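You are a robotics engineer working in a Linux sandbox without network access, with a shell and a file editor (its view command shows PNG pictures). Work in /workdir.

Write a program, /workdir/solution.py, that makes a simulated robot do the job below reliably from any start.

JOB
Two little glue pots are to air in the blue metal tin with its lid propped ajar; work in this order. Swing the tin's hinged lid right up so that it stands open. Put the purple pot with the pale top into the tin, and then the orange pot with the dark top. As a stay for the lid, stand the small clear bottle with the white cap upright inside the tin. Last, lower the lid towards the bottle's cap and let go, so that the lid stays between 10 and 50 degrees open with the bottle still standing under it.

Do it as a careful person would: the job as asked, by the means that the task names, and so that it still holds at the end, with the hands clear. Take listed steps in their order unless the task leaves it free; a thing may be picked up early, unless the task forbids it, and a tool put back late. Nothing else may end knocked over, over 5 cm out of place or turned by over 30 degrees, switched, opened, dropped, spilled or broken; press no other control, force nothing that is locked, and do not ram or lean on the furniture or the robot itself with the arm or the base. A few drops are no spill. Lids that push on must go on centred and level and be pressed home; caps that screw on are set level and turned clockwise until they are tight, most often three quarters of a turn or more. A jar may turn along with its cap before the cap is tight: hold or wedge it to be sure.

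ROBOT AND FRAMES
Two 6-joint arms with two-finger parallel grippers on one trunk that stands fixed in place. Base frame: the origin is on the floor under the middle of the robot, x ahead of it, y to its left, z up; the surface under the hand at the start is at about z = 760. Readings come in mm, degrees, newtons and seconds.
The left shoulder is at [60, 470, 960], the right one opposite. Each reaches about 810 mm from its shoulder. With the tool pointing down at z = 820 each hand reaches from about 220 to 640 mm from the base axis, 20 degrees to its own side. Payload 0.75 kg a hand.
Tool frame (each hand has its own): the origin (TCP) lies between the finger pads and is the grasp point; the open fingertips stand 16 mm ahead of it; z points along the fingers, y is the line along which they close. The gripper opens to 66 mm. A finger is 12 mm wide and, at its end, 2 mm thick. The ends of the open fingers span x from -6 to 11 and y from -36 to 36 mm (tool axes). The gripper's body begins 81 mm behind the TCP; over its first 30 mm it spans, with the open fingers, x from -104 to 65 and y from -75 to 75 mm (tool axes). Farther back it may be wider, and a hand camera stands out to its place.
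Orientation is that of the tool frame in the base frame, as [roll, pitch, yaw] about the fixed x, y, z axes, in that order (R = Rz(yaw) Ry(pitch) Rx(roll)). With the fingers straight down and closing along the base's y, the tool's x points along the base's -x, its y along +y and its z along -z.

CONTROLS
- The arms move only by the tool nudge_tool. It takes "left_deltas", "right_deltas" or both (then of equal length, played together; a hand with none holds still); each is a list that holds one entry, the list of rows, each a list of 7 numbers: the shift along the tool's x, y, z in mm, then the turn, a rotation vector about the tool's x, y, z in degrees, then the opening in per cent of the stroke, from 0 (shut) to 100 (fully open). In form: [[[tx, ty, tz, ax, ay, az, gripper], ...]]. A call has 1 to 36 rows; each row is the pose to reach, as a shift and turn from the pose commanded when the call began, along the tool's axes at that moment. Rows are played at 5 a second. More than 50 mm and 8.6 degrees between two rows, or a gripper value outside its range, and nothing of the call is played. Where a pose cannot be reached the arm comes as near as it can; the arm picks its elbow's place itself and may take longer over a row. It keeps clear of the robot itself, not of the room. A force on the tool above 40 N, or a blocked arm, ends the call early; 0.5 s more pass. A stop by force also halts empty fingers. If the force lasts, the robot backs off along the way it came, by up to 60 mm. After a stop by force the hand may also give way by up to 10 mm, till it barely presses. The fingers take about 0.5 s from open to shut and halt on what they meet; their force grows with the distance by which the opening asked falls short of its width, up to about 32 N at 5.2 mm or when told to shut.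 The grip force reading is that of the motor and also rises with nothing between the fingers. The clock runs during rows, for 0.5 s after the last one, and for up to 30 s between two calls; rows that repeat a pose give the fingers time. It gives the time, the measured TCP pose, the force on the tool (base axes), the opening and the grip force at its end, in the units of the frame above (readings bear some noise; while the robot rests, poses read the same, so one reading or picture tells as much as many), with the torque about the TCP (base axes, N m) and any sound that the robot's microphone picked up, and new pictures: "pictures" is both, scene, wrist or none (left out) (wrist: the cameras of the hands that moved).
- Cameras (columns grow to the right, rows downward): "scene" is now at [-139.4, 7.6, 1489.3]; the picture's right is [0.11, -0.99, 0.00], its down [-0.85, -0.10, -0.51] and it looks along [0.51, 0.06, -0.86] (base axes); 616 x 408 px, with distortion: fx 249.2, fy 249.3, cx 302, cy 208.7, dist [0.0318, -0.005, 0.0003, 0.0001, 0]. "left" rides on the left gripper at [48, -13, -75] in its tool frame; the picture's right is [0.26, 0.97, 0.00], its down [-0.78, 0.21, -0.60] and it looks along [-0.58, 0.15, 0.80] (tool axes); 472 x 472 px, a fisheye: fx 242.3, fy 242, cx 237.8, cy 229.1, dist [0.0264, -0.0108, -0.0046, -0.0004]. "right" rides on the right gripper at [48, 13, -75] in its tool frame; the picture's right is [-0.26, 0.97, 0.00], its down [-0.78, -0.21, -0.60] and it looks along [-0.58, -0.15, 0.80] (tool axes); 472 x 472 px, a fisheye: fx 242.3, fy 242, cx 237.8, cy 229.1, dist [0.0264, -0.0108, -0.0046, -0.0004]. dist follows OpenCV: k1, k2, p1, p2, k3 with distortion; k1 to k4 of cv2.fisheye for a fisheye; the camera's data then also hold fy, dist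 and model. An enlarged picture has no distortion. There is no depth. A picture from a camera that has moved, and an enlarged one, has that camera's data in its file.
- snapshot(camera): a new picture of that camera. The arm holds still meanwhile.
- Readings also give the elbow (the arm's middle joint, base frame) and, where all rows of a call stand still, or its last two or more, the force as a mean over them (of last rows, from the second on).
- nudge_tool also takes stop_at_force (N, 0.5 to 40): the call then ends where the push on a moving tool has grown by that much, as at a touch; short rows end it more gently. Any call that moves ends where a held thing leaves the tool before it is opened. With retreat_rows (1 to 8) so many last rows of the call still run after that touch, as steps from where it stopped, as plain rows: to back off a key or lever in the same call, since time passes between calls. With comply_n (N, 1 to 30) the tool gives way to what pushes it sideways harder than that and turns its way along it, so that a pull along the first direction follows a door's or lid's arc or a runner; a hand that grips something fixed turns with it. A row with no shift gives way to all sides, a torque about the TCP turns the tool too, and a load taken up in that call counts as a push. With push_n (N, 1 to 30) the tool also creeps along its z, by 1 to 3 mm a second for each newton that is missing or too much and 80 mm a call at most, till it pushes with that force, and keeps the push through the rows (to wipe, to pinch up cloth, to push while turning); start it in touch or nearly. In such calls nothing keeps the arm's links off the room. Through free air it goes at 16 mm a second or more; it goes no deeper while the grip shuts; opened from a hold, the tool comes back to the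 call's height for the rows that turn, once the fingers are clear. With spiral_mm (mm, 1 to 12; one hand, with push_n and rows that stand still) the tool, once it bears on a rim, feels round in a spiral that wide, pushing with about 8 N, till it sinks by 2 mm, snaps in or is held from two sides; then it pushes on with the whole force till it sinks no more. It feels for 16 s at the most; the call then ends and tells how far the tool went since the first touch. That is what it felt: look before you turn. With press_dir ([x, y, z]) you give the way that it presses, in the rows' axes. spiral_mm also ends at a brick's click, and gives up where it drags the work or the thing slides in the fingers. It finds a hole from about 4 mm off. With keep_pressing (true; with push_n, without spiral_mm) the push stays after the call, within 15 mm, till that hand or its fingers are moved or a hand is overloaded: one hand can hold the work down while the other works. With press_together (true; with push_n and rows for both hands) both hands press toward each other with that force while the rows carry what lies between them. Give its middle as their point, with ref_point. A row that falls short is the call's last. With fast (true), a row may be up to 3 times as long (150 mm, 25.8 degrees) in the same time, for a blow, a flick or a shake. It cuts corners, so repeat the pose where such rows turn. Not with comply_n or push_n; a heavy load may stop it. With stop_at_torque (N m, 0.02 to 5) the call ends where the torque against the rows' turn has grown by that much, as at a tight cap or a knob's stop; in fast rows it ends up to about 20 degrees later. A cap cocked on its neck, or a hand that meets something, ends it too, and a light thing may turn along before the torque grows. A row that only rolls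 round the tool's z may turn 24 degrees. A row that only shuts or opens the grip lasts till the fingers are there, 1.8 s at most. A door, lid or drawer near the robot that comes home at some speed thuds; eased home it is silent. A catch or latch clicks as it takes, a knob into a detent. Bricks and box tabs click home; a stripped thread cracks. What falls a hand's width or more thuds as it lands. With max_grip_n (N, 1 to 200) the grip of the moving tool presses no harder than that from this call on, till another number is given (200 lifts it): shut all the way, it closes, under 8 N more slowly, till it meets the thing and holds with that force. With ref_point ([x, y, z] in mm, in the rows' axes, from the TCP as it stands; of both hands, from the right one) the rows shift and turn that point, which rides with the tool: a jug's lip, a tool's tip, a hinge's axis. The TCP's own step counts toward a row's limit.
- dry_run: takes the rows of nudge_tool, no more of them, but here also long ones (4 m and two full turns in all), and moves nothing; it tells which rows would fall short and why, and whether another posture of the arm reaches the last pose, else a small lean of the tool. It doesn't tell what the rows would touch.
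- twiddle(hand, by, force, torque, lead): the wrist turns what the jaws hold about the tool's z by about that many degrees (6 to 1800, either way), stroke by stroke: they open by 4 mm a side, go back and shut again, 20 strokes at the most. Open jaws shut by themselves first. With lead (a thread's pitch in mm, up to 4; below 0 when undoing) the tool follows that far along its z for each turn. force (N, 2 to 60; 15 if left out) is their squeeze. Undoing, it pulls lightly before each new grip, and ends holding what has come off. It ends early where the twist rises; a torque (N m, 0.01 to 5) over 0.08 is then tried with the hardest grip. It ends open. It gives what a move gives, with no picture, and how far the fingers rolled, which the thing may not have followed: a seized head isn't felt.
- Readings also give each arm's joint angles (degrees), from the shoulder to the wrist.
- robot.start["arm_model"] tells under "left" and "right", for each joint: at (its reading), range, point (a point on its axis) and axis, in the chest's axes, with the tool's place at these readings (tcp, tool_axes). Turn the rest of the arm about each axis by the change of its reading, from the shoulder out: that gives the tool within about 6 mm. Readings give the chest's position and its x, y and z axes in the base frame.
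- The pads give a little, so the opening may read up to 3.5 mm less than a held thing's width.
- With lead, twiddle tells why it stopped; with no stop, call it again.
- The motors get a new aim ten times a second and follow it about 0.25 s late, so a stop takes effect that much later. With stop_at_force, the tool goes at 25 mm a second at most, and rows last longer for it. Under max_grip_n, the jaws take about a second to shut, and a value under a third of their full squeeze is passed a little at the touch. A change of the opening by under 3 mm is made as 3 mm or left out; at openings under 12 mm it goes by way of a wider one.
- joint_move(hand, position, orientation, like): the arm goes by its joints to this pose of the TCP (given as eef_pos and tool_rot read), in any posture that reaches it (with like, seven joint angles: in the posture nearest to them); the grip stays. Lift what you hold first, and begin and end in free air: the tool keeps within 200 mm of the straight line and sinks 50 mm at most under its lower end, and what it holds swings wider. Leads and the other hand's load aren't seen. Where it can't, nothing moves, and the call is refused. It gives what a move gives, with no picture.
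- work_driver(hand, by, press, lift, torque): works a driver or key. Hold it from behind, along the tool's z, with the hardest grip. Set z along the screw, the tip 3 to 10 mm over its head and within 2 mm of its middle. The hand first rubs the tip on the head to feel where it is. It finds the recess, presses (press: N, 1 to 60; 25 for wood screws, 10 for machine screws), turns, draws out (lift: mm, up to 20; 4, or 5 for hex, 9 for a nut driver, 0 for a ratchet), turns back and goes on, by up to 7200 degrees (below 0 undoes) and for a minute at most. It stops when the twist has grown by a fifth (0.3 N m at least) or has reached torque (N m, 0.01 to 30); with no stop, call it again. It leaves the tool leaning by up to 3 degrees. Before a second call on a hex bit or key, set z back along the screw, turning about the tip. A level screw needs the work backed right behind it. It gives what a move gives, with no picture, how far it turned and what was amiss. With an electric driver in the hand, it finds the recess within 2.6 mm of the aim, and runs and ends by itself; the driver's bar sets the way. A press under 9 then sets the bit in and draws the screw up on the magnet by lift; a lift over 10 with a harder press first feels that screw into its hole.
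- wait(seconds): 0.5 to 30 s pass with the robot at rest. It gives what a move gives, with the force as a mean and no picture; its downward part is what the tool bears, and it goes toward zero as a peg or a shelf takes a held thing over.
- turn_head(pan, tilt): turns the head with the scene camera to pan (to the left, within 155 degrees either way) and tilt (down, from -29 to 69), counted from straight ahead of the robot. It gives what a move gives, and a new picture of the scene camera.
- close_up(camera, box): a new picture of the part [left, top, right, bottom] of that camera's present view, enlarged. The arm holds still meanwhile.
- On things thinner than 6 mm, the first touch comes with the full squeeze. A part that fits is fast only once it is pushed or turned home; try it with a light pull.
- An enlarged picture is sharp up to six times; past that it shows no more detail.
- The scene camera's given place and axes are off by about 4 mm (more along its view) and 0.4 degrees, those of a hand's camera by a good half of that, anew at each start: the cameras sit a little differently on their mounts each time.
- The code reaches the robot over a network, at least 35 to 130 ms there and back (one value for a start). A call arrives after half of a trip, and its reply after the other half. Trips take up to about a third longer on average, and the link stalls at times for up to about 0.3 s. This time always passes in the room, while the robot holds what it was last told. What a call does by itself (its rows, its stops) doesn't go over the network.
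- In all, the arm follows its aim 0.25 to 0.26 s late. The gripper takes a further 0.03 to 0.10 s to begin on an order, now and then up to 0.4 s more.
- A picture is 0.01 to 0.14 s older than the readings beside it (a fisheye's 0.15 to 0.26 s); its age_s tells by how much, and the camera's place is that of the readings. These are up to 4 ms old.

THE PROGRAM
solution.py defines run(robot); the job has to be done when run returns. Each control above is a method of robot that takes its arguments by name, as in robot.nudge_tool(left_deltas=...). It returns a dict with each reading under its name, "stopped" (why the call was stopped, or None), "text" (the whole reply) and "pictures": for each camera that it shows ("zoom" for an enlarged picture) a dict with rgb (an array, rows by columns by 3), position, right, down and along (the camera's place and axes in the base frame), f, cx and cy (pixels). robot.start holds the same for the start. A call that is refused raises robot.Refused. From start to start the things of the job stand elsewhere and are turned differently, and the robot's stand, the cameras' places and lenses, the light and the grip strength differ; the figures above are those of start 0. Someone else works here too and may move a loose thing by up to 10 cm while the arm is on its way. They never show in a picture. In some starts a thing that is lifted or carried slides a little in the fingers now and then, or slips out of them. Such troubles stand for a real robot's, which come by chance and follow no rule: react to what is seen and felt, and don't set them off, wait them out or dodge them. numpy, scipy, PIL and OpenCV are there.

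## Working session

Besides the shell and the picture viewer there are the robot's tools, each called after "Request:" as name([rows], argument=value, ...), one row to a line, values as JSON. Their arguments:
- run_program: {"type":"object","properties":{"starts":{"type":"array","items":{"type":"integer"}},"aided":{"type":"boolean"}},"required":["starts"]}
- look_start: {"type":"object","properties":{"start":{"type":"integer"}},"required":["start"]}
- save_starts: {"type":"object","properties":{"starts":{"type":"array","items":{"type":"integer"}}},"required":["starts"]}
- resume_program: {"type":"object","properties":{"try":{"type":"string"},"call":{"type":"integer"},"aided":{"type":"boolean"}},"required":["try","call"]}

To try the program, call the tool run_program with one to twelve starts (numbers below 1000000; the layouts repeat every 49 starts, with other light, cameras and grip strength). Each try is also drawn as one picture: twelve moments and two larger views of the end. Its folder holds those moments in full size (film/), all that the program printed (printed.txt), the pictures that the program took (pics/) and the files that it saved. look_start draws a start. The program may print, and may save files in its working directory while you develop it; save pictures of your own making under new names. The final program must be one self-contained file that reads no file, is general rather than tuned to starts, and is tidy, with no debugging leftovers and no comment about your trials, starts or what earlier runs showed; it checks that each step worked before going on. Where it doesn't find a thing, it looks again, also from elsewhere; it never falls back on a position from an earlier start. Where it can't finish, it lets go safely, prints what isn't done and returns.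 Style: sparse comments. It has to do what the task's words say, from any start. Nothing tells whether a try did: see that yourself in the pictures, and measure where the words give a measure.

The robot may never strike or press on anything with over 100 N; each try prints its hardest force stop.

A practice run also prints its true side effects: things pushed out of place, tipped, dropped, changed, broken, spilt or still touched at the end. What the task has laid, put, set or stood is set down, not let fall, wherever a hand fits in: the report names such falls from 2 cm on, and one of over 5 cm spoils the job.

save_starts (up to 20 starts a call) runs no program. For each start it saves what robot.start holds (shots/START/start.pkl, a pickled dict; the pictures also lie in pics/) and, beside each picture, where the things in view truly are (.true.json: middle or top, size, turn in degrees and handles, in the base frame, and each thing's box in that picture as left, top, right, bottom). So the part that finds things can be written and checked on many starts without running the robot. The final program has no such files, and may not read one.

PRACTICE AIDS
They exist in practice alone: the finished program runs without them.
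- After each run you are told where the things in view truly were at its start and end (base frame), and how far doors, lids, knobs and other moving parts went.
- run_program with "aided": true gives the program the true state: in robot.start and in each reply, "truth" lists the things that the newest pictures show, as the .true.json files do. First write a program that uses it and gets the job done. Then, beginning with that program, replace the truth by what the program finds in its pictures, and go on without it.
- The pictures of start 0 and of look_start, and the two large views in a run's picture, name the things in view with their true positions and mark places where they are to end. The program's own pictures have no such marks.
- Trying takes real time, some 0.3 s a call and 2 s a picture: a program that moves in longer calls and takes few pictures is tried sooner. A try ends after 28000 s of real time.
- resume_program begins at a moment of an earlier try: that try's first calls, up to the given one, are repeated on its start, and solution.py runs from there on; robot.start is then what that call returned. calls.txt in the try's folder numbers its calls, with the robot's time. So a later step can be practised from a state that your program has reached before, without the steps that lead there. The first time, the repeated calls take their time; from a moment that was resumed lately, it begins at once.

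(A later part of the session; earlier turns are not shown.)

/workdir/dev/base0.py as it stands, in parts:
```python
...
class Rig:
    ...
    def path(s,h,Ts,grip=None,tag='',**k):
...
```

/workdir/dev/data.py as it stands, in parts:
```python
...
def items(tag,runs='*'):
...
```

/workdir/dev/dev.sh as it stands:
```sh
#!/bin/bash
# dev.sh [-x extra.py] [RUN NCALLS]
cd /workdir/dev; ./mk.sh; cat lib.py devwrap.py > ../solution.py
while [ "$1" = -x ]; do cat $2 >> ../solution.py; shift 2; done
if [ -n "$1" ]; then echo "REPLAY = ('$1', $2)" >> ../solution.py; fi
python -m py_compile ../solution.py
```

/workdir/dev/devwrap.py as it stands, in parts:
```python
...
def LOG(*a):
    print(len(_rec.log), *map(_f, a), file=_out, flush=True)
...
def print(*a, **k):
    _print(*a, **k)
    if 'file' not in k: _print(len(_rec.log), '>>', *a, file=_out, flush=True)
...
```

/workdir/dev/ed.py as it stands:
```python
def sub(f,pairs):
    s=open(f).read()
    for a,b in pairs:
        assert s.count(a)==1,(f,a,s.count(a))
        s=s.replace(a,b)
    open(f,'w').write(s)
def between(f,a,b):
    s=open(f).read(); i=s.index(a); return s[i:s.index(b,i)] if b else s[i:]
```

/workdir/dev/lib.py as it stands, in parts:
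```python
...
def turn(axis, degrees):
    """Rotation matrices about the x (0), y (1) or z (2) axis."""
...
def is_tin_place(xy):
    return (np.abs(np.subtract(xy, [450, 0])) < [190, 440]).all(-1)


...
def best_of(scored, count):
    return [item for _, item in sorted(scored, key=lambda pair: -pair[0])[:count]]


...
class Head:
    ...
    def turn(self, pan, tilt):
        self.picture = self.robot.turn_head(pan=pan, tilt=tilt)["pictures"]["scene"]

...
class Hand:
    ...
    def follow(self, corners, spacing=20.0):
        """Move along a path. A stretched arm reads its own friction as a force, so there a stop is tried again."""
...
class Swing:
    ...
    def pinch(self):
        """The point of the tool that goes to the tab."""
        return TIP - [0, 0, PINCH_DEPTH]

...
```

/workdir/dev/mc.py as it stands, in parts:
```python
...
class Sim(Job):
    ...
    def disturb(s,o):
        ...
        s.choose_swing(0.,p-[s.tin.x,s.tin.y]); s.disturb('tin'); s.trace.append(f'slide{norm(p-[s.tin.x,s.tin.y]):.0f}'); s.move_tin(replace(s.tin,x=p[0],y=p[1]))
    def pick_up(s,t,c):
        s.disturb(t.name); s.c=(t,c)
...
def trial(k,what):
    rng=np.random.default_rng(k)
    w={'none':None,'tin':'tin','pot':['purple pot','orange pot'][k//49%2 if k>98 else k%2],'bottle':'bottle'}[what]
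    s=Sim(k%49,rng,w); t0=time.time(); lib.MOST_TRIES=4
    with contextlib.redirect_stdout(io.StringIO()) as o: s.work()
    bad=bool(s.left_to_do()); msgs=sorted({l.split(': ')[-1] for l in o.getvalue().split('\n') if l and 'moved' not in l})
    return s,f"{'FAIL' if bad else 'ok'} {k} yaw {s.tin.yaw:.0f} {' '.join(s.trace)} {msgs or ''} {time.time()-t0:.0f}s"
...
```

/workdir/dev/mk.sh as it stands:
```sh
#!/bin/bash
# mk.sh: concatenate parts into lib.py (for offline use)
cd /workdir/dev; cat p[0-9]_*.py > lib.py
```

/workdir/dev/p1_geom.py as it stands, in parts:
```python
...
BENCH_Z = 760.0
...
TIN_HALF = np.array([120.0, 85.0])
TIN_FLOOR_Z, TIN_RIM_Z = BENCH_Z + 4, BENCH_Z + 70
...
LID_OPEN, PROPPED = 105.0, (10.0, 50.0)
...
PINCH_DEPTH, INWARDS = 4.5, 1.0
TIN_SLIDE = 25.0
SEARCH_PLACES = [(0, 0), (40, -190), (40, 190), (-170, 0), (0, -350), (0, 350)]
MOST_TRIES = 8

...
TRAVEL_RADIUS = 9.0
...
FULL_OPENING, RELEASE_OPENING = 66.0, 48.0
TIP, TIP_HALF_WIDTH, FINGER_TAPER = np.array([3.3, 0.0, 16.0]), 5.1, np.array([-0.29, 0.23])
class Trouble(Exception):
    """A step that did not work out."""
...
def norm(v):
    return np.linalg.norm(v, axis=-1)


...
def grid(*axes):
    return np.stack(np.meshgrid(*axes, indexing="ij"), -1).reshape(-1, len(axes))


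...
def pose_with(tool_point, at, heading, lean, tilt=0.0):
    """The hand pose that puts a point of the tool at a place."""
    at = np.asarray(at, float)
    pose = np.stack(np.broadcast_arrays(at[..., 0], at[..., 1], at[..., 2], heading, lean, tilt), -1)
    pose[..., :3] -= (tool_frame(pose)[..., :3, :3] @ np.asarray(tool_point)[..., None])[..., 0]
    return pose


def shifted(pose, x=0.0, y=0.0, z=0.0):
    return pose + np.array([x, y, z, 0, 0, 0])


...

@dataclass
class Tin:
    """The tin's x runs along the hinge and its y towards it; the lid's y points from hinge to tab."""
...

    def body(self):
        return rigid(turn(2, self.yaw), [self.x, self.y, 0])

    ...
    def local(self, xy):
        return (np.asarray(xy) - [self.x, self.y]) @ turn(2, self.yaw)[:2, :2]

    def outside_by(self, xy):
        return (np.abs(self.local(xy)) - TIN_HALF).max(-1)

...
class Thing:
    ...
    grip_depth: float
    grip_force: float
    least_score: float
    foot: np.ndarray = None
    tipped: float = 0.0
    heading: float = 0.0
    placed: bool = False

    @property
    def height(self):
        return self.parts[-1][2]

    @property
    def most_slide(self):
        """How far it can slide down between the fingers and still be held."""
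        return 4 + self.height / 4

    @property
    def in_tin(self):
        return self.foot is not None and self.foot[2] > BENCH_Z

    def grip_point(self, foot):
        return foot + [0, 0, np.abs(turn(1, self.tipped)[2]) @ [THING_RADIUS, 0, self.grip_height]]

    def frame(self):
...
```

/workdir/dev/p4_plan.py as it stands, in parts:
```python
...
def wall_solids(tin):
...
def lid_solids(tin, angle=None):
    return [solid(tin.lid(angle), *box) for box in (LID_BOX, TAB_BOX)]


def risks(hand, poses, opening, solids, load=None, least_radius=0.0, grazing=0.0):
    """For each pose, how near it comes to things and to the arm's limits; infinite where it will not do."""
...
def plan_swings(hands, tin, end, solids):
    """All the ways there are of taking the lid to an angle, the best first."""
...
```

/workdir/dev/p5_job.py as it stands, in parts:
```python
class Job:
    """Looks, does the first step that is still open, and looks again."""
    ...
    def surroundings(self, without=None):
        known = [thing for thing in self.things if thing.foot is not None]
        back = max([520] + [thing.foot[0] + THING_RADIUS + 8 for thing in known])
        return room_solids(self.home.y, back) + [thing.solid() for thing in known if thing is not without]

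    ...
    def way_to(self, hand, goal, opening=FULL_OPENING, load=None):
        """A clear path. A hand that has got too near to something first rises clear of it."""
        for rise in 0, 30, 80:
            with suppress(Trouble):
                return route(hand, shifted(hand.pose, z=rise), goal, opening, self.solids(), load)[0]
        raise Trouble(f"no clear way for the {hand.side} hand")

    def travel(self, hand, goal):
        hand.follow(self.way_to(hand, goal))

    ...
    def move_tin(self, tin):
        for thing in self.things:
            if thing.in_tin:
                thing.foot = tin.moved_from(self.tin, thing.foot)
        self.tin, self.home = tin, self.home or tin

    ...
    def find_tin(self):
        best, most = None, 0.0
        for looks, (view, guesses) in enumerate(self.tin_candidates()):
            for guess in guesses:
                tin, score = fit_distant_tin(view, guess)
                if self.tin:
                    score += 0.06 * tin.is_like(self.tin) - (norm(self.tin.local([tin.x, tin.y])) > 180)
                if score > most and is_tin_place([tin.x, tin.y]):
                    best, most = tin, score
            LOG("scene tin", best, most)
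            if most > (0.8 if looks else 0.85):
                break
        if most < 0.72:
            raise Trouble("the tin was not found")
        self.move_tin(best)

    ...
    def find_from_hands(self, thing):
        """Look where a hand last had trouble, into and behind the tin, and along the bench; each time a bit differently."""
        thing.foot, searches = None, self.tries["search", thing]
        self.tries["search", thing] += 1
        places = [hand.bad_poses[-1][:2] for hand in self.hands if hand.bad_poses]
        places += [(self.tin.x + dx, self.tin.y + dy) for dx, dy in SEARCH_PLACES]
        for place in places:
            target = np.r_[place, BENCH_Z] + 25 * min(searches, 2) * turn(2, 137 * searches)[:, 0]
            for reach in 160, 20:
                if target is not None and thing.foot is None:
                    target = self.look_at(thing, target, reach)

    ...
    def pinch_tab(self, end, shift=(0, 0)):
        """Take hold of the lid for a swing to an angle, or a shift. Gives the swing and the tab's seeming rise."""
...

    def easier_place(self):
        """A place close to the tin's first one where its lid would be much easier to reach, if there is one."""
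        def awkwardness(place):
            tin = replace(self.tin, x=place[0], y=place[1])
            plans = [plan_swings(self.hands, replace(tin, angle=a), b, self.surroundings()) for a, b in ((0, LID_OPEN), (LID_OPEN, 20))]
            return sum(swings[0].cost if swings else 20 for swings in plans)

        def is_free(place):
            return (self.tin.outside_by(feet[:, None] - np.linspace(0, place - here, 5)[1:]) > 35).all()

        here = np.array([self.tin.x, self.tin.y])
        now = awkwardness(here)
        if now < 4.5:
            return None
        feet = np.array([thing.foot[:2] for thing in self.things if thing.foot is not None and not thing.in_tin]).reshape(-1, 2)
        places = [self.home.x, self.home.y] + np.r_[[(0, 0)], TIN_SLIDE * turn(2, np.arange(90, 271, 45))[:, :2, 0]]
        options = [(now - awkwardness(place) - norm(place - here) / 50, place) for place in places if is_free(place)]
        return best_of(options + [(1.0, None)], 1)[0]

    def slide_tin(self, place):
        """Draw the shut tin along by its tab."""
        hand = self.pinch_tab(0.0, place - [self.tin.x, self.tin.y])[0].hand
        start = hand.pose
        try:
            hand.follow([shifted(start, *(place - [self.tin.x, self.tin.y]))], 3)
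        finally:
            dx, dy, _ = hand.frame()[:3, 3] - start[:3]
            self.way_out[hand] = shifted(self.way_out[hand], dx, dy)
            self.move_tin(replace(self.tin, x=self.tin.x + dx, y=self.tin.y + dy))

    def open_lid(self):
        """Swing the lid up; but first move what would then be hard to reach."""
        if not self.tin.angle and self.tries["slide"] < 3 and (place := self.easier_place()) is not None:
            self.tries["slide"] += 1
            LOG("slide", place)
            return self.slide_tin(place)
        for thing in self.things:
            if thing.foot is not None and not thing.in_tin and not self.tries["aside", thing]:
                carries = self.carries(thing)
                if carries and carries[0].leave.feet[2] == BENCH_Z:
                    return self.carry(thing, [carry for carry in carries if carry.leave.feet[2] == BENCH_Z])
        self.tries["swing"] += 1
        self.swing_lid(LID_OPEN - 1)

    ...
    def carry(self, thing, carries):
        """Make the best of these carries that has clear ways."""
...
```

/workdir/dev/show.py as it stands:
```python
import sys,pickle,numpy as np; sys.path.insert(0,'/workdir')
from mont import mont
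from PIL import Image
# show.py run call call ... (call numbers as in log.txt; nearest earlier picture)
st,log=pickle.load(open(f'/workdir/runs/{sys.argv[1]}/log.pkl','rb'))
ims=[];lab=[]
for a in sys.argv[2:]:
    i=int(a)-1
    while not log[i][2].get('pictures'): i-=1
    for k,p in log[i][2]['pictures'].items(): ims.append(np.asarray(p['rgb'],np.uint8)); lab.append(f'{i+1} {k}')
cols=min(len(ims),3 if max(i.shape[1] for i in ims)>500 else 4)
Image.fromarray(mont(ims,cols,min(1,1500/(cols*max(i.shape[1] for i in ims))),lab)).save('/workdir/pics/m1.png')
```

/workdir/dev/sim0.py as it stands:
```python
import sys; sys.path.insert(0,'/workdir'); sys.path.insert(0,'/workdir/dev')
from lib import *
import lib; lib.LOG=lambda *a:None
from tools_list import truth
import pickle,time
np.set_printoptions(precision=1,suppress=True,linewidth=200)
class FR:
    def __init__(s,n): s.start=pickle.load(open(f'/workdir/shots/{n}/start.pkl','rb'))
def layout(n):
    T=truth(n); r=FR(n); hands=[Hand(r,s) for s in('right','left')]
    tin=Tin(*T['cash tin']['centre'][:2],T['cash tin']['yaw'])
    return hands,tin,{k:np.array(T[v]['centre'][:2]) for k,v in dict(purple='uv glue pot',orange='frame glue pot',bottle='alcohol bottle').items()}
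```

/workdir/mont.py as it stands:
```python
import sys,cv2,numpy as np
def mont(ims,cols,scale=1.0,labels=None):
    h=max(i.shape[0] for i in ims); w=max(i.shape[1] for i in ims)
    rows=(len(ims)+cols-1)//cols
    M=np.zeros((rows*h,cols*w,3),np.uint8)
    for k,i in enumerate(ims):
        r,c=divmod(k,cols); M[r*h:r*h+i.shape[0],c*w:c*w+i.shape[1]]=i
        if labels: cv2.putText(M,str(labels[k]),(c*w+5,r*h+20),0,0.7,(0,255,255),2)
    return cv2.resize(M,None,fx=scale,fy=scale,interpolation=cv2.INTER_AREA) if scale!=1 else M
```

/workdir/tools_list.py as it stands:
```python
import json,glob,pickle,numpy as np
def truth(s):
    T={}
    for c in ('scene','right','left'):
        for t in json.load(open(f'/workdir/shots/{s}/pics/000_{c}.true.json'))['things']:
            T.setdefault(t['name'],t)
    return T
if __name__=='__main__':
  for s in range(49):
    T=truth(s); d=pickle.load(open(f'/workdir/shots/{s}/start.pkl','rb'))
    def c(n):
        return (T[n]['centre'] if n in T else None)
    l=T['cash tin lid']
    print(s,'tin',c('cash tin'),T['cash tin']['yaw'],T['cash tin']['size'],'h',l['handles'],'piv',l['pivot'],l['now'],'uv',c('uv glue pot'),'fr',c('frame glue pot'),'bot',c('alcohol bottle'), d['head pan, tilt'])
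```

```bash
cd /workdir/dev && python3 - <<'E'
from ed import *
sub('p4_plan.py',[
('''@dataclass
class Stances:''','''def plan_push(hand, tin, shift, surroundings):
    """How a fingertip best pushes the shut tin through its middle: the cost, and the way down, along and up again."""
    along = np.r_[shift / norm(shift), 0]
    depth = 1 / (np.abs(along @ tin.body()[:3, :2]) / TIN_HALF).max()
    finger, heading, lean = grid([-1, 1], np.arange(0, 360, 15), np.arange(-50, 51, 10)).T
    tips = TIP + np.outer(finger, [0, FULL_OPENING / 2, 0])
    start = pose_with(tips, [tin.x, tin.y, TIN_RIM_Z - 15] - (depth + 22) * along, heading, lean)
    end, clear = shifted(start, *(shift + 16 * along[:2])), shifted(start, *shift)
    ways = np.stack([shifted(start, z=50), start, end, clear, shifted(clear, z=50)], 1)
    cost = np.maximum(risks(hand, ways, FULL_OPENING, surroundings).max(1),
                      risks(hand, ways[:, :2], FULL_OPENING, wall_solids(tin) + lid_solids(tin), None, TRAVEL_RADIUS).max(1))
    return cost.min(), ways[cost.argmin()]


@dataclass
class Stances:'''),
])
old=between('p5_job.py','    def easier_place(self):','    def slide_tin(')
sub('p5_job.py',[(old,'''    def awkwardness(self, place):
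        """How hard the lid would be to move, up and down again, with the tin at a place."""
        tin = replace(self.tin, x=place[0], y=place[1])
        plans = [plan_swings(self.hands, replace(tin, angle=a), b, self.surroundings()) for a, b in ((0, LID_OPEN), (LID_OPEN, 20))]
        return sum(swings[0].cost if swings else 20 for swings in plans)

    def has_room(self, place):
        """Whether the tin can go straight to a place."""
        feet = np.array([thing.foot[:2] for thing in self.things if thing.foot is not None and not thing.in_tin]).reshape(-1, 2)
        return (self.tin.outside_by(feet[:, None] - np.linspace(0, place - self.tin.place, 5)[1:]) > 35).all()

    def easier_place(self, needed):
        """A place close to the tin's first one where its lid would be much easier to reach, if there is one."""
        now = self.awkwardness(self.tin.place) + 20 * needed
        if now < 4.5:
            return None
        places = filter(self.has_room, self.home.place + np.r_[[(0, 0)], TIN_SLIDE * TIN_MOVES])
        options = [(now - self.awkwardness(place) - norm(place - self.tin.place) / 50, place) for place in places]
        return best_of(options + [(1.0, None)], 1)[0]

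    def push_tin(self):
        """Push the shut tin, whose tab is out of reach, to where it can be taken hold of."""
        options = []
        for shift in np.r_[40 * TIN_MOVES, 65 * TIN_MOVES, 90 * TIN_MOVES]:
            place = self.tin.place + shift
            for hand in self.hands:
                cost, way = plan_push(hand, self.tin, shift, self.surroundings())
                if np.isfinite(cost) and self.has_room(place) and abs(place[1] - self.home.y) < 60:
                    options.append((-cost - self.awkwardness(place) - norm(place - self.home.place) / 25, (hand, way, place)))
        if not options:
            raise Trouble("the tin is out of reach")
        hand, way, place = best_of(options, 1)[0]
        LOG("push", hand.side, way[1], place)
        self.travel(hand, way[0])
        self.way_out[hand] = way[1::-1]
        hand.follow(way[1:2], 6)
        self.way_out[hand] = way[3:]
        hand.follow(way[2:3], 3)
        self.move_tin(self.tin.at(place))

'''),
("""        hand = self.pinch_tab(0.0, place - [self.tin.x, self.tin.y])[0].hand""","""        hand = self.pinch_tab(0.0, place - self.tin.place)[0].hand"""),
("""*(place - [self.tin.x, self.tin.y]))], 3)""","""*(place - self.tin.place))], 3)"""),
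("""self.move_tin(replace(self.tin, x=self.tin.x + dx, y=self.tin.y + dy))""","""self.move_tin(self.tin.at(self.tin.place + [dx, dy]))"""),
("""        tin = replace(self.tin, x=place[0], y=place[1])
""","""        tin = self.tin.at(place)
"""),
("""norm(self.tin.local([tin.x, tin.y])) > 180""","""norm(tin.place - self.tin.place) > 180"""),
("""is_tin_place([tin.x, tin.y])""","""is_tin_place(tin.place)"""),
("""        places += [(self.tin.x + dx, self.tin.y + dy) for dx, dy in SEARCH_PLACES]
        for place in places:
""","""        for place in [*places, *(self.tin.place + SEARCH_PLACES)]:
"""),
(between('p5_job.py','        if not self.tin.angle and self.tries["slide"] < 3','        self.tries["swing"] += 1'),
'''        loose = [thing for thing in self.things if thing.foot is not None and not thing.in_tin]
        plans = {thing: self.carries(thing) for thing in loose}
        if not self.tin.angle:
            if not plan_swings(self.hands, self.tin, 0.0, self.surroundings()):
                self.tries["push"] += 1
                return self.push_tin()
            astray = norm(self.tin.place - self.home.place) > 1.5 * TIN_SLIDE
            needed = astray and (self.tries["push"] > 0 or not all(plans.values()))
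            if self.tries["slide"] < 3 and (place := self.easier_place(needed)) is not None:
                self.tries["slide"] += 1
                LOG("slide", place)
                return self.slide_tin(place)
        for thing, carries in plans.items():
            if carries and carries[0].leave.feet[2] == BENCH_Z and not self.tries["aside", thing]:
                return self.carry(thing, [carry for carry in carries if carry.leave.feet[2] == BENCH_Z])
'''),
])
sub('p1_geom.py',[
('''    def body(self):
''','''    @property
    def place(self):
        return np.array([self.x, self.y])

    def at(self, place):
        return replace(self, x=place[0], y=place[1])

    def body(self):
'''),
("(np.asarray(xy) - [self.x, self.y]) @","(xy - self.place) @"),
("TIN_SLIDE = 25.0\n","TIN_SLIDE, TIN_MOVES = 25.0, np.array([(0, 1), (-0.7, 0.7), (-1, 0), (-0.7, -0.7), (0, -1)])\n"),
("MOST_TRIES = 8","MOST_TRIES = 10"),
])
sub('mc.py',[("    def pick_up(s,t,c):","""    def travel(s,hand,goal): s.way_to(hand,goal)
    def push_tin(s):
        p=s.tin.place; Job.push_tin(s); s.trace.append(f'push{s.tin.place-p}')
    def pick_up(s,t,c):"""),("lib.MOST_TRIES=4","lib.MOST_TRIES=7")])
E
./mk.sh; export OMP_NUM_THREADS=1; (python3 mc.py 17,31 0 tin & python3 mc.py 40,57 0 tin; wait)
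```

```text
FAIL 40 yaw 95 <tin 526,-62> ['the tin is out of reach.'] 20s
ok 17 yaw 56 <tin 476,18> push[  0. -40.] slide87 lid2 pT3^129 oT3^137 bT8^187 lid2  56s
ok 57 yaw 136 <tin 523,-97> slide95 ob11^78 lid1 pT4^226 oT6^270 bT2^206 lid1  58s
ok 31 yaw 66 <tin 504,-25> push[  0. -90.] slide90 lid1 pT3^127 oT4^136 bT6^187 lid1  47s
```

```bash
cd /workdir/dev && python3 - <<'E'
import sys; sys.path.insert(0,'/workdir')
from tools_list import truth
import numpy as np
v=[]
for n in range(49):
    T=truth(n)
    for k,d in (('steel screw dish',0),('uv curing lamp plug',920),('screen heating plate plug',620),('opening pick',None)):
        if k in T and d is not None: v.append(T['cash tin']['centre'][1]-(T[k]['centre'][1]-d)); break
print(len(v),np.sort(v))
E
cat > k9.py <<'E'
from mc import *
for k in map(int,sys.argv[1:]):
    s=Sim(k%49,np.random.default_rng(k),'tin')
    with suppress(Trouble): s.disturb('tin')
    for shift in 40*TIN_MOVES:
        print(shift,s.has_room(s.tin.place+shift),[(round(plan_push(h,s.tin,shift,s.surroundings())[0],1),round(plan_push(h,s.tin,shift,[])[0],1)) for h in s.hands],s.awkwardness(s.tin.place+shift))
E
OMP_NUM_THREADS=1 python3 k9.py 40
```

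```text
40 [260. 262. 264. 273. 288. 292. 292. 294. 296. 302. 304. 305. 312. 314.
 316. 316. 319. 323. 324. 327. 334. 335. 336. 336. 337. 340. 341. 343.
 343. 344. 346. 353. 358. 361. 366. 369. 372. 373. 376. 403.]
[ 0. 40.] True [(np.float64(1.1), np.float64(1.1)), (np.float64(inf), np.float64(inf))] 23.091058376214455
[-28.  28.] True [(np.float64(inf), np.float64(11.7)), (np.float64(inf), np.float64(inf))] 21.760371125528362
[-40.   0.] True [(np.float64(inf), np.float64(inf)), (np.float64(inf), np.float64(inf))] 3.885716187837941
[-28. -28.] True [(np.float64(inf), np.float64(inf)), (np.float64(inf), np.float64(inf))] 3.3529041605196803
[  0. -40.] True [(np.float64(inf), np.float64(inf)), (np.float64(inf), np.float64(1.1))] 4.042764130124838
```

```bash
cd /workdir/dev && python3 - <<'E'
from ed import *
sub('p5_job.py',[
("""                    options.append((-cost - self.awkwardness(place) - norm(place - self.home.place) / 25, (hand, way, place)))
""","""                    for pinch in plan_swings(self.hands, self.tin.at(place), 0.0, self.surroundings())[:1]:
                        options.append((-cost - pinch.cost - norm(place - self.home.place) / 25, (hand, way, place)))
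""")])
E
cat > x_push.py <<'E'

# practice only: first push the tin away from the robot, to exercise the way back
_ol, _pushed = Job.open_lid, []
def _open_lid(self):
    if _pushed: return _ol(self)
    _pushed.append(1)
    options = []
    for a in 55, 40, 25, 10, -10:
        shift = 95 * turn(2, a)[:2, 0]
        for hand in self.hands:
            cost, way = plan_push(hand, self.tin, shift, self.surroundings())
            if np.isfinite(cost) and self.has_room(self.tin.place + shift):
                options.append((-cost + 10 * (not plan_swings(self.hands, self.tin.at(self.tin.place + shift), 0.0, self.surroundings())), (hand, way, shift)))
    hand, way, shift = best_of(options, 1)[0]
    LOG("HOOK push", hand.side, shift, way[1])
    self.travel(hand, way[0]); hand.follow(way[1:2], 6); self.way_out[hand] = way[3:]; hand.follow(way[2:3], 3)
Job.open_lid = _open_lid
E
./dev.sh -x x_push.py; python3 - <<'E'
import sys; sys.path.insert(0,'/workdir')
from tools_list import truth
print([(n,truth(n)['cash tin']['centre'][:2],truth(n)['cash tin']['yaw']) for n in range(49) if 40<truth(n)['cash tin']['yaw']<140])
E
```

```text
[(6, [424.0, -164.0], 81.0), (8, [428.0, -73.0], 136.0), (11, [420.0, -81.0], 63.0), (17, [427.0, -60.0], 56.0), (22, [415.0, -86.0], 84.0), (28, [446.0, -158.0], 109.0), (31, [417.0, -64.0], 66.0), (33, [442.0, 3.0], 103.0), (35, [409.0, -73.0], 61.0), (36, [432.0, -190.0], 115.0), (38, [415.0, -127.0], 57.0), (39, [458.0, -136.0], 98.0), (40, [436.0, -98.0], 95.0), (44, [420.0, -66.0], 56.0), (45, [454.0, -106.0], 63.0), (46, [438.0, -37.0], 97.0)]
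```

Request:
run_program(starts=[360,374,351,383], aided=true)

```text
start 360: the program ran to its end; ended at 669 s after 255 calls; force stops 0; side effects: none; picture: runs/028_start360/film.png
truly, at the start (base frame, mm): cash tin lid middle [428.0, -61.0, 832.0], turned to -0.0 degrees (shut 0.0, open 105.0); uv glue pot middle [436.0, -333.0, 769.0], turned 94.0 degrees; cash tin middle [427.0, -60.0, 795.0], turned 56.0 degrees; frame glue pot middle [303.0, -276.0, 769.0], turned 89.0 degrees; alcohol bottle middle [404.0, 141.0, 808.0], turned 68.0 degrees; lid middle [404.0, 141.0, 852.0], turned 68.0 degrees; screen heating plate plug middle [565.0, 220.0, 802.0], turned 90.0 degrees
truly, at the end (base frame, mm): cash tin lid middle [414.0, -80.0, 861.0], turned to 19.3 degrees (shut 0.0, open 105.0); uv glue pot middle [402.0, -98.0, 773.0], turned 64.0 degrees; cash tin middle [417.0, -82.0, 795.0], turned 53.0 degrees; frame glue pot middle [392.0, -147.0, 773.0], turned 88.0 degrees; alcohol bottle middle [471.0, -40.0, 812.0], turned -41.0 degrees; nylon spudger middle [330.0, 650.0, 762.0], turned 90.0 degrees; opening pick middle [402.0, 650.0, 760.0], turned 90.0 degrees; uv curing lamp plug middle [565.0, 520.0, 802.0], turned 90.0 degrees; opening pick middle [402.0, 710.0, 760.0], turned 90.0 degrees; wireless charging pad plug middle [565.0, 370.0, 802.0], turned 90.0 degrees; steel screw dish middle [550.0, -400.0, 767.0], turned 90.0 degrees; ultrasonic bath plug middle [565.0, 710.0, 802.0], turned 90.0 degrees
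truly, parts that move: cash tin lid turns from 0 (shut) to 105 (open) degrees: -0 at the start, -0 to 105 on the way, 19.3 at the end; parts box lid turns from 0 (shut) to 150 (open) degrees: -0 at the start, -0 to -0 on the way, -0 at the end; blower bulb slides from 0 (shut) to 14 (open) mm: -0 at the start, -0 to -0 on the way, -0 at the end; purple tweezers leg turns from 0 (shut) to 1 (open) degrees: -0 at the start, -0 to -0 on the way, -0 at the end; black swivel cap turns from 0 (shut) to 360 (open) degrees: -2.8 at the start, -2.8 to -2.8 on the way, -2.8 at the end; parts box latch turns from 0 (shut) to 80 (open) degrees: -0 at the start, -0 to -0 on the way, -0 at the end
Done: the lid rests on the bottle, 19 degrees open.

start 374: the program ran to its end; ended at 502 s after 218 calls; force stops 0; side effects: cash tin was pushed out of place; picture: runs/028_start374/film.png
truly, at the start (base frame, mm): cash tin lid middle [418.0, -65.0, 832.0], turned to -0.0 degrees (shut 0.0, open 105.0); uv glue pot middle [423.0, -332.0, 769.0], turned -95.0 degrees; cash tin middle [417.0, -64.0, 795.0], turned 66.0 degrees; frame glue pot middle [339.0, -327.0, 769.0], turned 59.0 degrees; alcohol bottle middle [400.0, 130.0, 808.0], turned 90.0 degrees; uv curing lamp plug middle [565.0, 520.0, 802.0], turned 90.0 degrees; wireless charging pad plug middle [565.0, 370.0, 802.0], turned 90.0 degrees; opening pick middle [402.0, 650.0, 760.0], turned 90.0 degrees; nylon spudger middle [330.0, 650.0, 762.0], turned 90.0 degrees; uv curing lamp cord middle [637.0, 484.0, 778.0]; ultrasonic bath plug middle [565.0, 710.0, 802.0], turned 90.0 degrees; lid middle [400.0, 130.0, 852.0], turned 90.0 degrees; screen heating plate plug middle [565.0, 220.0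, 802.0], turned 90.0 degrees; opening pick middle [402.0, 710.0, 760.0], turned 90.0 degrees; wireless charging pad cord middle [638.0, 334.0, 778.0]
truly, at the end (base frame, mm): cash tin lid middle [494.0, -94.0, 854.0], turned to 14.2 degrees (shut 0.0, open 105.0); uv glue pot middle [485.0, -114.0, 773.0], turned -111.0 degrees; cash tin middle [496.0, -95.0, 795.0], turned 69.0 degrees; frame glue pot middle [519.0, -78.0, 773.0], turned 33.0 degrees; alcohol bottle middle [538.0, -134.0, 812.0], turned 75.0 degrees; nylon spudger middle [330.0, 650.0, 762.0], turned 90.0 degrees; opening pick middle [402.0, 650.0, 760.0], turned 90.0 degrees; uv curing lamp plug middle [565.0, 520.0, 802.0], turned 90.0 degrees; opening pick middle [402.0, 710.0, 760.0], turned 90.0 degrees; wireless charging pad plug middle [565.0, 370.0, 802.0], turned 90.0 degrees; steel screw dish middle [550.0, -400.0, 767.0], turned 90.0 degrees; ultrasonic bath plug middle [565.0, 710.0, 802.0], turned 90.0 degrees
truly, parts that move: cash tin lid turns from 0 (shut) to 105 (open) degrees: -0 at the start, -0 to 105 on the way, 14.2 at the end; parts box lid turns from 0 (shut) to 150 (open) degrees: -0 at the start, -0 to -0 on the way, -0 at the end; purple tweezers leg turns from 0 (shut) to 1 (open) degrees: -0 at the start, -0 to -0 on the way, -0 at the end; blower bulb slides from 0 (shut) to 14 (open) mm: -0 at the start, -0 to -0 on the way, -0 at the end; black swivel cap turns from 0 (shut) to 360 (open) degrees: -2.8 at the start, -2.8 to -2.8 on the way, -2.8 at the end; steel tweezers leg turns from 0 (shut) to 1 (open) degrees: -0 at the start, -0 to -0 on the way, -0 at the end
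Trying to put the orange pot into the tin: the orange pot is not where it should be.
Trying to put the bottle into the tin: the bottle is not where it should be.
Done: the lid rests on the bottle, 14 degrees open.

start 351: the program ran to its end; ended at 480 s after 211 calls; force stops 0; side effects: none; picture: runs/028_start351/film.png
truly, at the start (base frame, mm): cash tin lid middle [429.0, -72.0, 832.0], turned to -0.0 degrees (shut 0.0, open 105.0); uv glue pot middle [412.0, -400.0, 769.0], turned 52.0 degrees; cash tin middle [428.0, -73.0, 795.0], turned 136.0 degrees; frame glue pot middle [415.0, -280.0, 769.0], turned -76.0 degrees; alcohol bottle middle [403.0, 125.0, 808.0], turned 67.0 degrees; uv curing lamp plug middle [565.0, 520.0, 802.0], turned 90.0 degrees; wireless charging pad plug middle [565.0, 370.0, 802.0], turned 90.0 degrees; opening pick middle [402.0, 650.0, 760.0], turned 90.0 degrees; nylon spudger middle [330.0, 650.0, 762.0], turned 90.0 degrees; uv curing lamp cord middle [637.0, 484.0, 778.0]; ultrasonic bath plug middle [565.0, 710.0, 802.0], turned 90.0 degrees; opening pick middle [402.0, 710.0, 760.0], turned 90.0 degrees; lid middle [403.0, 125.0, 852.0], turned 67.0 degrees; screen heating plate plug middle [565.0, 220.0, 802.0], turned 90.0 degrees; wireless charging pad cord middle [638.0, 334.0, 778.0]
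truly, at the end (base frame, mm): cash tin lid middle [432.0, -102.0, 862.0], turned to 19.8 degrees (shut 0.0, open 105.0); uv glue pot middle [447.0, -84.0, 773.0], turned 53.0 degrees; cash tin middle [435.0, -99.0, 795.0], turned 139.0 degrees; frame glue pot middle [499.0, -131.0, 773.0], turned -122.0 degrees; alcohol bottle middle [396.0, -45.0, 812.0], turned 67.0 degrees; nylon spudger middle [330.0, 650.0, 762.0], turned 90.0 degrees; opening pick middle [402.0, 650.0, 760.0], turned 90.0 degrees; uv curing lamp plug middle [565.0, 520.0, 802.0], turned 90.0 degrees; opening pick middle [402.0, 710.0, 760.0], turned 90.0 degrees; wireless charging pad plug middle [565.0, 370.0, 802.0], turned 90.0 degrees; steel screw dish middle [550.0, -400.0, 767.0], turned 90.0 degrees; ultrasonic bath plug middle [565.0, 710.0, 802.0], turned 90.0 degrees
truly, parts that move: cash tin lid turns from 0 (shut) to 105 (open) degrees: -0 at the start, -0 to 105 on the way, 19.8 at the end; parts box lid turns from 0 (shut) to 150 (open) degrees: -0 at the start, -0 to -0 on the way, -0 at the end; blower bulb slides from 0 (shut) to 14 (open) mm: -0 at the start, -0 to -0 on the way, -0 at the end; black swivel cap turns from 0 (shut) to 360 (open) degrees: -2.8 at the start, -2.8 to -2.8 on the way, -2.8 at the end; steel tweezers leg turns from 0 (shut) to 1 (open) degrees: -0 at the start, -0 to -0 on the way, -0 at the end; purple tweezers leg turns from 0 (shut) to 1 (open) degrees: -0 at the start, -0 to -0 on the way, -0 at the end
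Done: the lid rests on the bottle, 20 degrees open.

start 383: the program ran to its end; ended at 386 s after 176 calls; force stops 0; side effects: none; picture: runs/028_start383/film.png
truly, at the start (base frame, mm): cash tin lid middle [437.0, -98.0, 832.0], turned to -0.0 degrees (shut 0.0, open 105.0); uv glue pot middle [431.0, -329.0, 769.0], turned -41.0 degrees; cash tin middle [436.0, -98.0, 795.0], turned 95.0 degrees; frame glue pot middle [419.0, -269.0, 769.0], turned 118.0 degrees; alcohol bottle middle [382.0, 141.0, 808.0], turned -37.0 degrees; lid middle [382.0, 141.0, 852.0], turned -37.0 degrees; steel screw dish middle [550.0, -400.0, 767.0], turned 90.0 degrees; screen heating plate plug middle [565.0, 220.0, 802.0], turned 90.0 degrees
truly, at the end (base frame, mm): cash tin lid middle [440.0, -103.0, 857.0], turned to 16.3 degrees (shut 0.0, open 105.0); uv glue pot middle [465.0, -119.0, 773.0], turned -101.0 degrees; cash tin middle [443.0, -102.0, 795.0], turned 103.0 degrees; frame glue pot middle [432.0, -58.0, 773.0], turned 133.0 degrees; alcohol bottle middle [459.0, -11.0, 812.0], turned -37.0 degrees; nylon spudger middle [330.0, 650.0, 762.0], turned 90.0 degrees; opening pick middle [402.0, 650.0, 760.0], turned 90.0 degrees; uv curing lamp plug middle [565.0, 520.0, 802.0], turned 90.0 degrees; wireless charging pad plug middle [565.0, 370.0, 802.0], turned 90.0 degrees; opening pick middle [402.0, 710.0, 760.0], turned 90.0 degrees; steel screw dish middle [550.0, -400.0, 767.0], turned 90.0 degrees
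truly, parts that move: cash tin lid turns from 0 (shut) to 105 (open) degrees: -0 at the start, -0 to 105 on the way, 16.3 at the end; parts box lid turns from 0 (shut) to 150 (open) degrees: -0 at the start, -0 to -0 on the way, -0 at the end; blower bulb slides from 0 (shut) to 14 (open) mm: -0 at the start, -0 to -0 on the way, -0 at the end; purple tweezers leg turns from 0 (shut) to 1 (open) degrees: -0 at the start, -0 to -0 on the way, -0 at the end; black swivel cap turns from 0 (shut) to 360 (open) degrees: -2.8 at the start, -2.8 to -2.8 on the way, -2.8 at the end; steel tweezers leg turns from 0 (shut) to 1 (open) degrees: -0 at the start, -0 to -0 on the way, -0 at the end; green swivel cap turns from 0 (shut) to 360 (open) degrees: -2.9 at the start, -2.9 to -2.9 on the way, -2.9 at the end; white phone side key slides from 0 (shut) to 1 (open) mm: -0 at the start, -0 to -0 on the way, -0 at the end
Done: the lid rests on the bottle, 16 degrees open.
```

```bash
cd /workdir/runs; for s in 360 374 351 383; do echo == $s; grep -E "push|slide|T cash tin \[|>>|NEXT|carry" 028_start$s/log.txt | cut -c1-150 | awk '/T cash/{l=$0;next}{if(l)print l;l="";print}' | head -$([ $s = 374 ] && echo 30 || echo 16); done;  grep -B8 -A3 '>> Try' 028_start374/log.txt | cut -c1-150
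```

```text
== 360
1   T cash tin [427.0, -60.0, 795.0] 56.00 0
44 NEXT open the lid
44 HOOK push right [54.5 77.8] [ 311.8 -193.5  822.8  270.   -50.     0. ]
48   T cash tin [479.0, 16.0, 795.0] 56.00 0
56 NEXT open the lid
56 push left [444.4 180.2 828.9 105.  -20.    0. ] [478.5 -76.5]
60   T cash tin [464.0, -49.0, 795.0] 61.00 0
102 NEXT open the lid
102 slide [426.2 -87.8]
112   T cash tin [435.0, -78.0, 795.0] 57.00 0
119 NEXT open the lid
119 slide [408.7 -80.3]
126   T cash tin [419.0, -79.0, 795.0] 55.00 0
133 NEXT open the lid
141   T cash tin [418.0, -82.0, 795.0] 53.00 0
149 NEXT put the purple pot into the tin
== 374
1   T cash tin [417.0, -64.0, 795.0] 66.00 0
45 NEXT open the lid
45 HOOK push right [ 93.6 -16.5] [305.  -10.  827.8 345.   50.    0. ]
50   T cash tin [498.0, -96.0, 795.0] 70.00 0
59 NEXT open the lid
68   T cash tin [496.0, -95.0, 795.0] 69.00 0
76 NEXT put the purple pot into the tin
76 carry purple pot right 3.03 [ 422.8 -328.6  780.5   30.     0.     0. ] [ 486.  -113.   784.5   15.     0.     0. ] 3 895.25
98 NEXT put the orange pot into the tin
98 carry orange pot right 4.65 [ 337.2 -324.6  780.9   45.    10.     0. ] [516.6 -76.5 784.9  45.   10.    0. ] 4 895.19
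100 >> Trying to put the orange pot into the tin: the orange pot is not where it should be.
105 NEXT put the orange pot into the tin
105 carry orange pot right 5.07 [ 302.7 -371.3  780.9   75.    10.     0. ] [516.5 -76.8 784.9  45.   10.    0. ] 3 888.69
128 NEXT put the bottle into the tin
128 carry bottle right 8.37 [395.3 129.8 822.1  30.   48.    0. ] [497.3 -25.1 826.1  90.   48.    0. ] 6 1033.67
155 NEXT put the bottle into the tin
155 carry bottle left 13.24 [569.4   8.2 822.2 -45.   35.    0. ] [ 274.9   76.   822.2 -105.    35.     0. ] 4 901.15
158 >> Trying to put the bottle into the tin: the bottle is not where it should be.
177 NEXT put the bottle into the tin
177 carry bottle right 4.66 [501.1 -26.3 826.1  75.   28.    0. ] [ 534.  -133.4  826.1   -0.    28.     0. ] 2 938.83
204 NEXT lower the lid onto the bottle
212   T cash tin [496.0, -95.0, 795.0] 69.00 0
218 >> Done: the lid rests on the bottle, 14 degrees open.
== 351
1   T cash tin [428.0, -73.0, 795.0] 136.00 0
45 NEXT open the lid
45 HOOK push right [72.8 61.1] [ 315.3 -155.8  822.8  270.   -50.     0. ]
49   T cash tin [493.0, -10.0, 795.0] 134.00 0
57 NEXT open the lid
57 push left [466.6 151.8 828.9  75.  -20.    0. ] [496.2 -98.7]
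61   T cash tin [485.0, -77.0, 795.0] 139.00 0
70 NEXT open the lid
70 slide [430.6 -97.3]
78   T cash tin [434.0, -99.0, 795.0] 139.00 0
87 NEXT open the lid
87 carry orange pot right 11.72 [ 417.9 -275.7  780.5   45.     0.     0. ] [ 317.9 -370.7  780.5   30.     0.     0. ] 2 838.00
108 NEXT open the lid
118   T cash tin [434.0, -100.0, 795.0] 139.00 0
127 NEXT put the purple pot into the tin
127 carry purple pot right 4.71 [ 415.1 -395.6  780.5   45.     0.     0. ] [448.5 -83.3 784.5  45.    0.    0. ] 6 1001.65
== 383
1   T cash tin [436.0, -98.0, 795.0] 95.00 0
45 NEXT open the lid
45 HOOK push right [86.1 40.1] [ 318.  -112.1  827.8   15.    50.     0. ]
50   T cash tin [522.0, -85.0, 795.0] 101.00 0
58 NEXT open the lid
58 slide [438.1 -93.9]
69   T cash tin [443.0, -102.0, 795.0] 103.00 0
78 NEXT open the lid
86   T cash tin [442.0, -103.0, 795.0] 103.00 0
95 NEXT put the purple pot into the tin
95 carry purple pot right 3.66 [ 433.1 -321.   780.5   75.     0.     0. ] [ 467.2 -116.7  784.5   15.     0.     0. ] 4 894.89
116 NEXT put the orange pot into the tin
116 carry orange pot right 6.67 [ 421.3 -269.4  779.3  -75.   -15.     0. ] [434.3 -60.3 783.3 -60.  -15.    0. ] 5 891.06
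137 NEXT put the bottle into the tin
137 carry bottle left 3.95 [383.8 143.6 821.9 -60.   20.    0. ] [457.7  -5.2 825.9 -60.   20.    0. ] 3 953.49
162 NEXT lower the lid onto the bottle
96 scene tin Tin(490.7,-92.6,69.7,105.0) 0.89
97 spot orange pot 0.99 [ 336.  -325.8  760. ] False
98 spot bottle 1.00 [395.9 130.2 760. ] False
98 NEXT put the orange pot into the tin
98 carry orange pot right 4.65 [ 337.2 -324.6  780.9   45.    10.     0. ] [516.6 -76.5 784.9  45.   10.    0. ] 4 895.19
99   T frame glue pot [305.0, -374.0, 769.0]  0
100 fallen orange pot 0.93 [ 302.3 -373.2  760. ] 0.00 21.59
100 fit orange pot 0.77 [ 302.3 -373.2  760. ] 0.00 21.59
100 >> Trying to put the orange pot into the tin: the orange pot is not where it should be.
103 scene tin Tin(490.6,-92.8,69.7,105.0) 0.88
104 spot orange pot 0.98 [ 302.2 -373.   760. ] False
105 spot bottle 1.00 [395.9 130.2 760. ] False
--
154 scene tin Tin(490.7,-92.6,69.7,105.0) 0.90
155 spot bottle 0.83 [564.7   8.4 764. ] False
155 NEXT put the bottle into the tin
155 carry bottle left 13.24 [569.4   8.2 822.2 -45.   35.    0. ] [ 274.9   76.   822.2 -105.    35.     0. ] 4 901.15
158 fit bottle 0.25 [569.1  11.1 760. ] 0.00 93.14
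158 spot bottle 0.50 [564.2  -4.  760. ] False
158 fallen bottle 0.52 [537.3 -45.8 764. ] 90.00 49.75
158 fit bottle 0.36 [537.3 -45.8 764. ] 90.00 49.75
158 >> Trying to put the bottle into the tin: the bottle is not where it should be.
162 scene tin Tin(490.3,-93.4,69.4,105.0) 0.85
163 spot bottle 0.69 [552.8 394.6 760. ] False
163 spot bottle 0.66 [456.2 145.6 760. ] False
```

```bash
cd /workdir/runs; sed -n '/^128 NEXT/,/^155 carry/p' 028_start374/log.txt | grep -v "sink" | tail -12 | cut -c1-150; cd ../dev; python3 show.py 028_start374 154 155; cd ../runs;  sed -n '/^60 /,/^119 NEXT/p' 028_start360/log.txt | cut -c1-110 | grep -v "fit " | head -40
```

```text
143   T alcohol bottle [502.0, -28.0, 823.0]  1
144   T alcohol bottle [501.0, -30.0, 816.0]  1
145   T alcohol bottle [502.0, -29.0, 812.0]  1
146   T alcohol bottle [503.0, -27.0, 812.0]  2
146 at floor [-1.2 -1.3 -5.1] 32.20
147   T alcohol bottle [505.0, -28.0, 812.0]  0
148   T alcohol bottle [504.0, -27.0, 812.0]  0
150 fit bottle 1.00 [500.4 -26.5 764. ] 0.00 89.15
154 scene tin Tin(490.7,-92.6,69.7,105.0) 0.90
155 spot bottle 0.83 [564.7   8.4 764. ] False
155 NEXT put the bottle into the tin
155 carry bottle left 13.24 [569.4   8.2 822.2 -45.   35.    0. ] [ 274.9   76.   822.2 -105.    35.     0. ] 4 901.15
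60   T cash tin [464.0, -49.0, 795.0] 61.00 0
65 scene tin Tin(472.5,-56.8,61.4,63.4) 0.40
66 scene tin Tin(463.2,-52.1,60.7,0.0) 0.99
67 spot purple pot 0.99 [ 432.8 -335.2  760. ] False
68 spot orange pot 1.00 [ 300.2 -278.   760. ] False
69 spot bottle 0.66 [460.5 142.5 760. ] False
69 spot bottle 0.61 [529.  142.2 760. ] False
69 spot bottle 0.59 [471.1 202.3 760. ] False
70 spot bottle 0.72 [560.8 391.3 760. ] False
70 spot bottle 0.65 [460.4 142.8 760. ] False
70 spot bottle 0.61 [529.1 142.3 760. ] False
71 spot bottle 0.68 [460.4 142.4 760. ] False
71 spot bottle 0.62 [529.1 142.3 760. ] False
71 spot bottle 0.58 [569.1 -61.1 760. ] False
72 spot bottle 0.77 [ 252.1 -248.   760. ] True
72 spot bottle 0.61 [569.1 -61.  760. ] False
72 spot bottle 0.43 [ 368.5 -296.   760. ] True
73 spot bottle 0.51 [ 462.  -377.7  760. ] False
73 spot bottle 0.50 [ 456.8 -455.7  760. ] False
73 spot bottle 0.44 [ 368.3 -296.   760. ] True
78 spot bottle 0.73 [502.4  85.6 764. ] False
78 spot bottle 0.66 [521.2  85.3 764. ] False
78 spot bottle 0.38 [533.6  39.2 764. ] False
78 fallen bottle 0.72 [542.5 139.2 760. ] 62.00 200.96
83 spot bottle 0.41 [530.9 158.6 760. ] False
83 spot bottle 0.27 [552.6 154.9 760. ] False
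83 fallen bottle 0.63 [529.5 189.4 760. ] 90.00 270.21
86 spot bottle 0.69 [ 453.1 -303.9  760. ] True
86 spot bottle 0.38 [458.2 -94.9 760. ] False
86 spot bottle 0.35 [ 475.6 -190.9  760. ] False
86 fallen bottle 0.52 [455.6  14.  764. ] 90.00 245.87
91 fallen bottle 0.64 [464.4 -65.5 764. ] 62.00 71.62
94 spot bottle 0.61 [530.7 283.9 760. ] False
94 spot bottle 0.58 [530.9 178.2 760. ] False
94 spot bottle 0.56 [552.3 284.2 760. ] False
94 fallen bottle 0.74 [560.  196.2 760. ] 90.00 180.15
97 spot bottle 0.59 [539.5 193.9 760. ] False
97 spot bottle 0.54 [562.2 214.6 760. ] False
97 spot bottle 0.27 [567.5 190.7 760. ] False
97 fallen bottle 0.62 [555.8 185.6 760. ] 90.00 180.75
```

View /workdir/pics/m1.png

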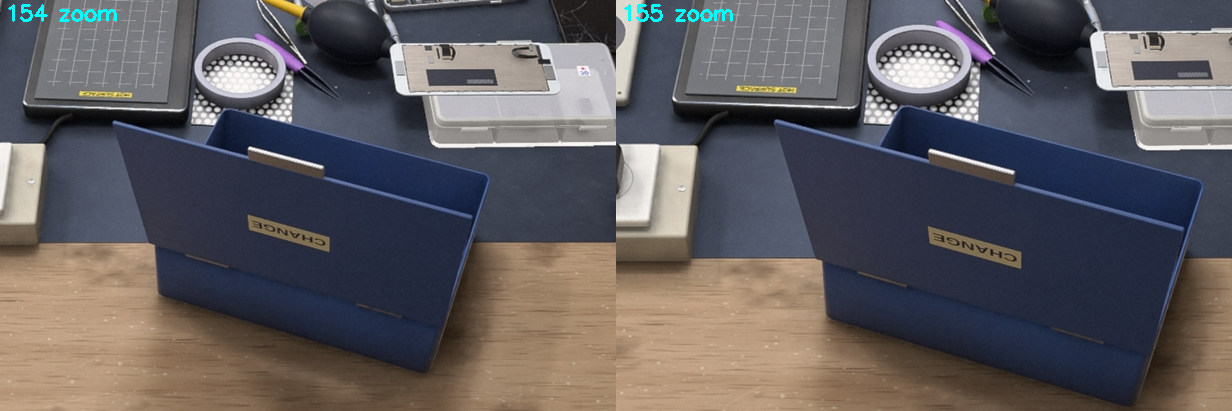

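```bash
cd /workdir/runs; grep -E "T alc|(spot|fit|fallen) bottle" 028_start360/log.txt | awk '$1<60 || $1>97' | head -24 | cut -c1-110; cd ../dev; python3 show.py 028_start360 55 69 78 100
```

```text
1   T alcohol bottle [404.0, 141.0, 808.0]  0
44 spot bottle 1.00 [403.3 137.8 760. ] False
56 spot bottle 1.00 [403.  138.6 760. ] False
59   T alcohol bottle [308.0, 123.0, 777.0]  90
102 spot bottle 0.57 [224.5 -78.2 760. ] False
102 spot bottle 0.48 [300.2  60.  760. ] False
102 spot bottle 0.43 [291.   38.1 760. ] False
102 fallen bottle 0.92 [301.7 115.2 760. ] 90.00 243.09
102 fit bottle 0.76 [301.7 115.2 760. ] 90.00 243.09
191 fit bottle 0.92 [303. 115. 760.] 90.00 242.19
193 fit bottle 0.99 [302.1 112.2 760. ] 90.00 242.59
197   T alcohol bottle [309.0, 124.0, 856.0]  90
198   T alcohol bottle [338.0, 165.0, 866.0]  0
199   T alcohol bottle [332.0, 139.0, 837.0]  0
200   T alcohol bottle [331.0, 137.0, 832.0]  0
201   T alcohol bottle [330.0, 133.0, 829.0]  0
202   T alcohol bottle [330.0, 131.0, 826.0]  0
203   T alcohol bottle [329.0, 127.0, 822.0]  0
204   T alcohol bottle [327.0, 124.0, 819.0]  0
205   T alcohol bottle [327.0, 121.0, 814.0]  0
206   T alcohol bottle [328.0, 119.0, 812.0]  0
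207   T alcohol bottle [326.0, 120.0, 808.0]  0
211 fit bottle 0.84 [324.1 117.2 760. ] 0.00 74.97
215 spot bottle 1.00 [325.4 117.8 760. ] False
```

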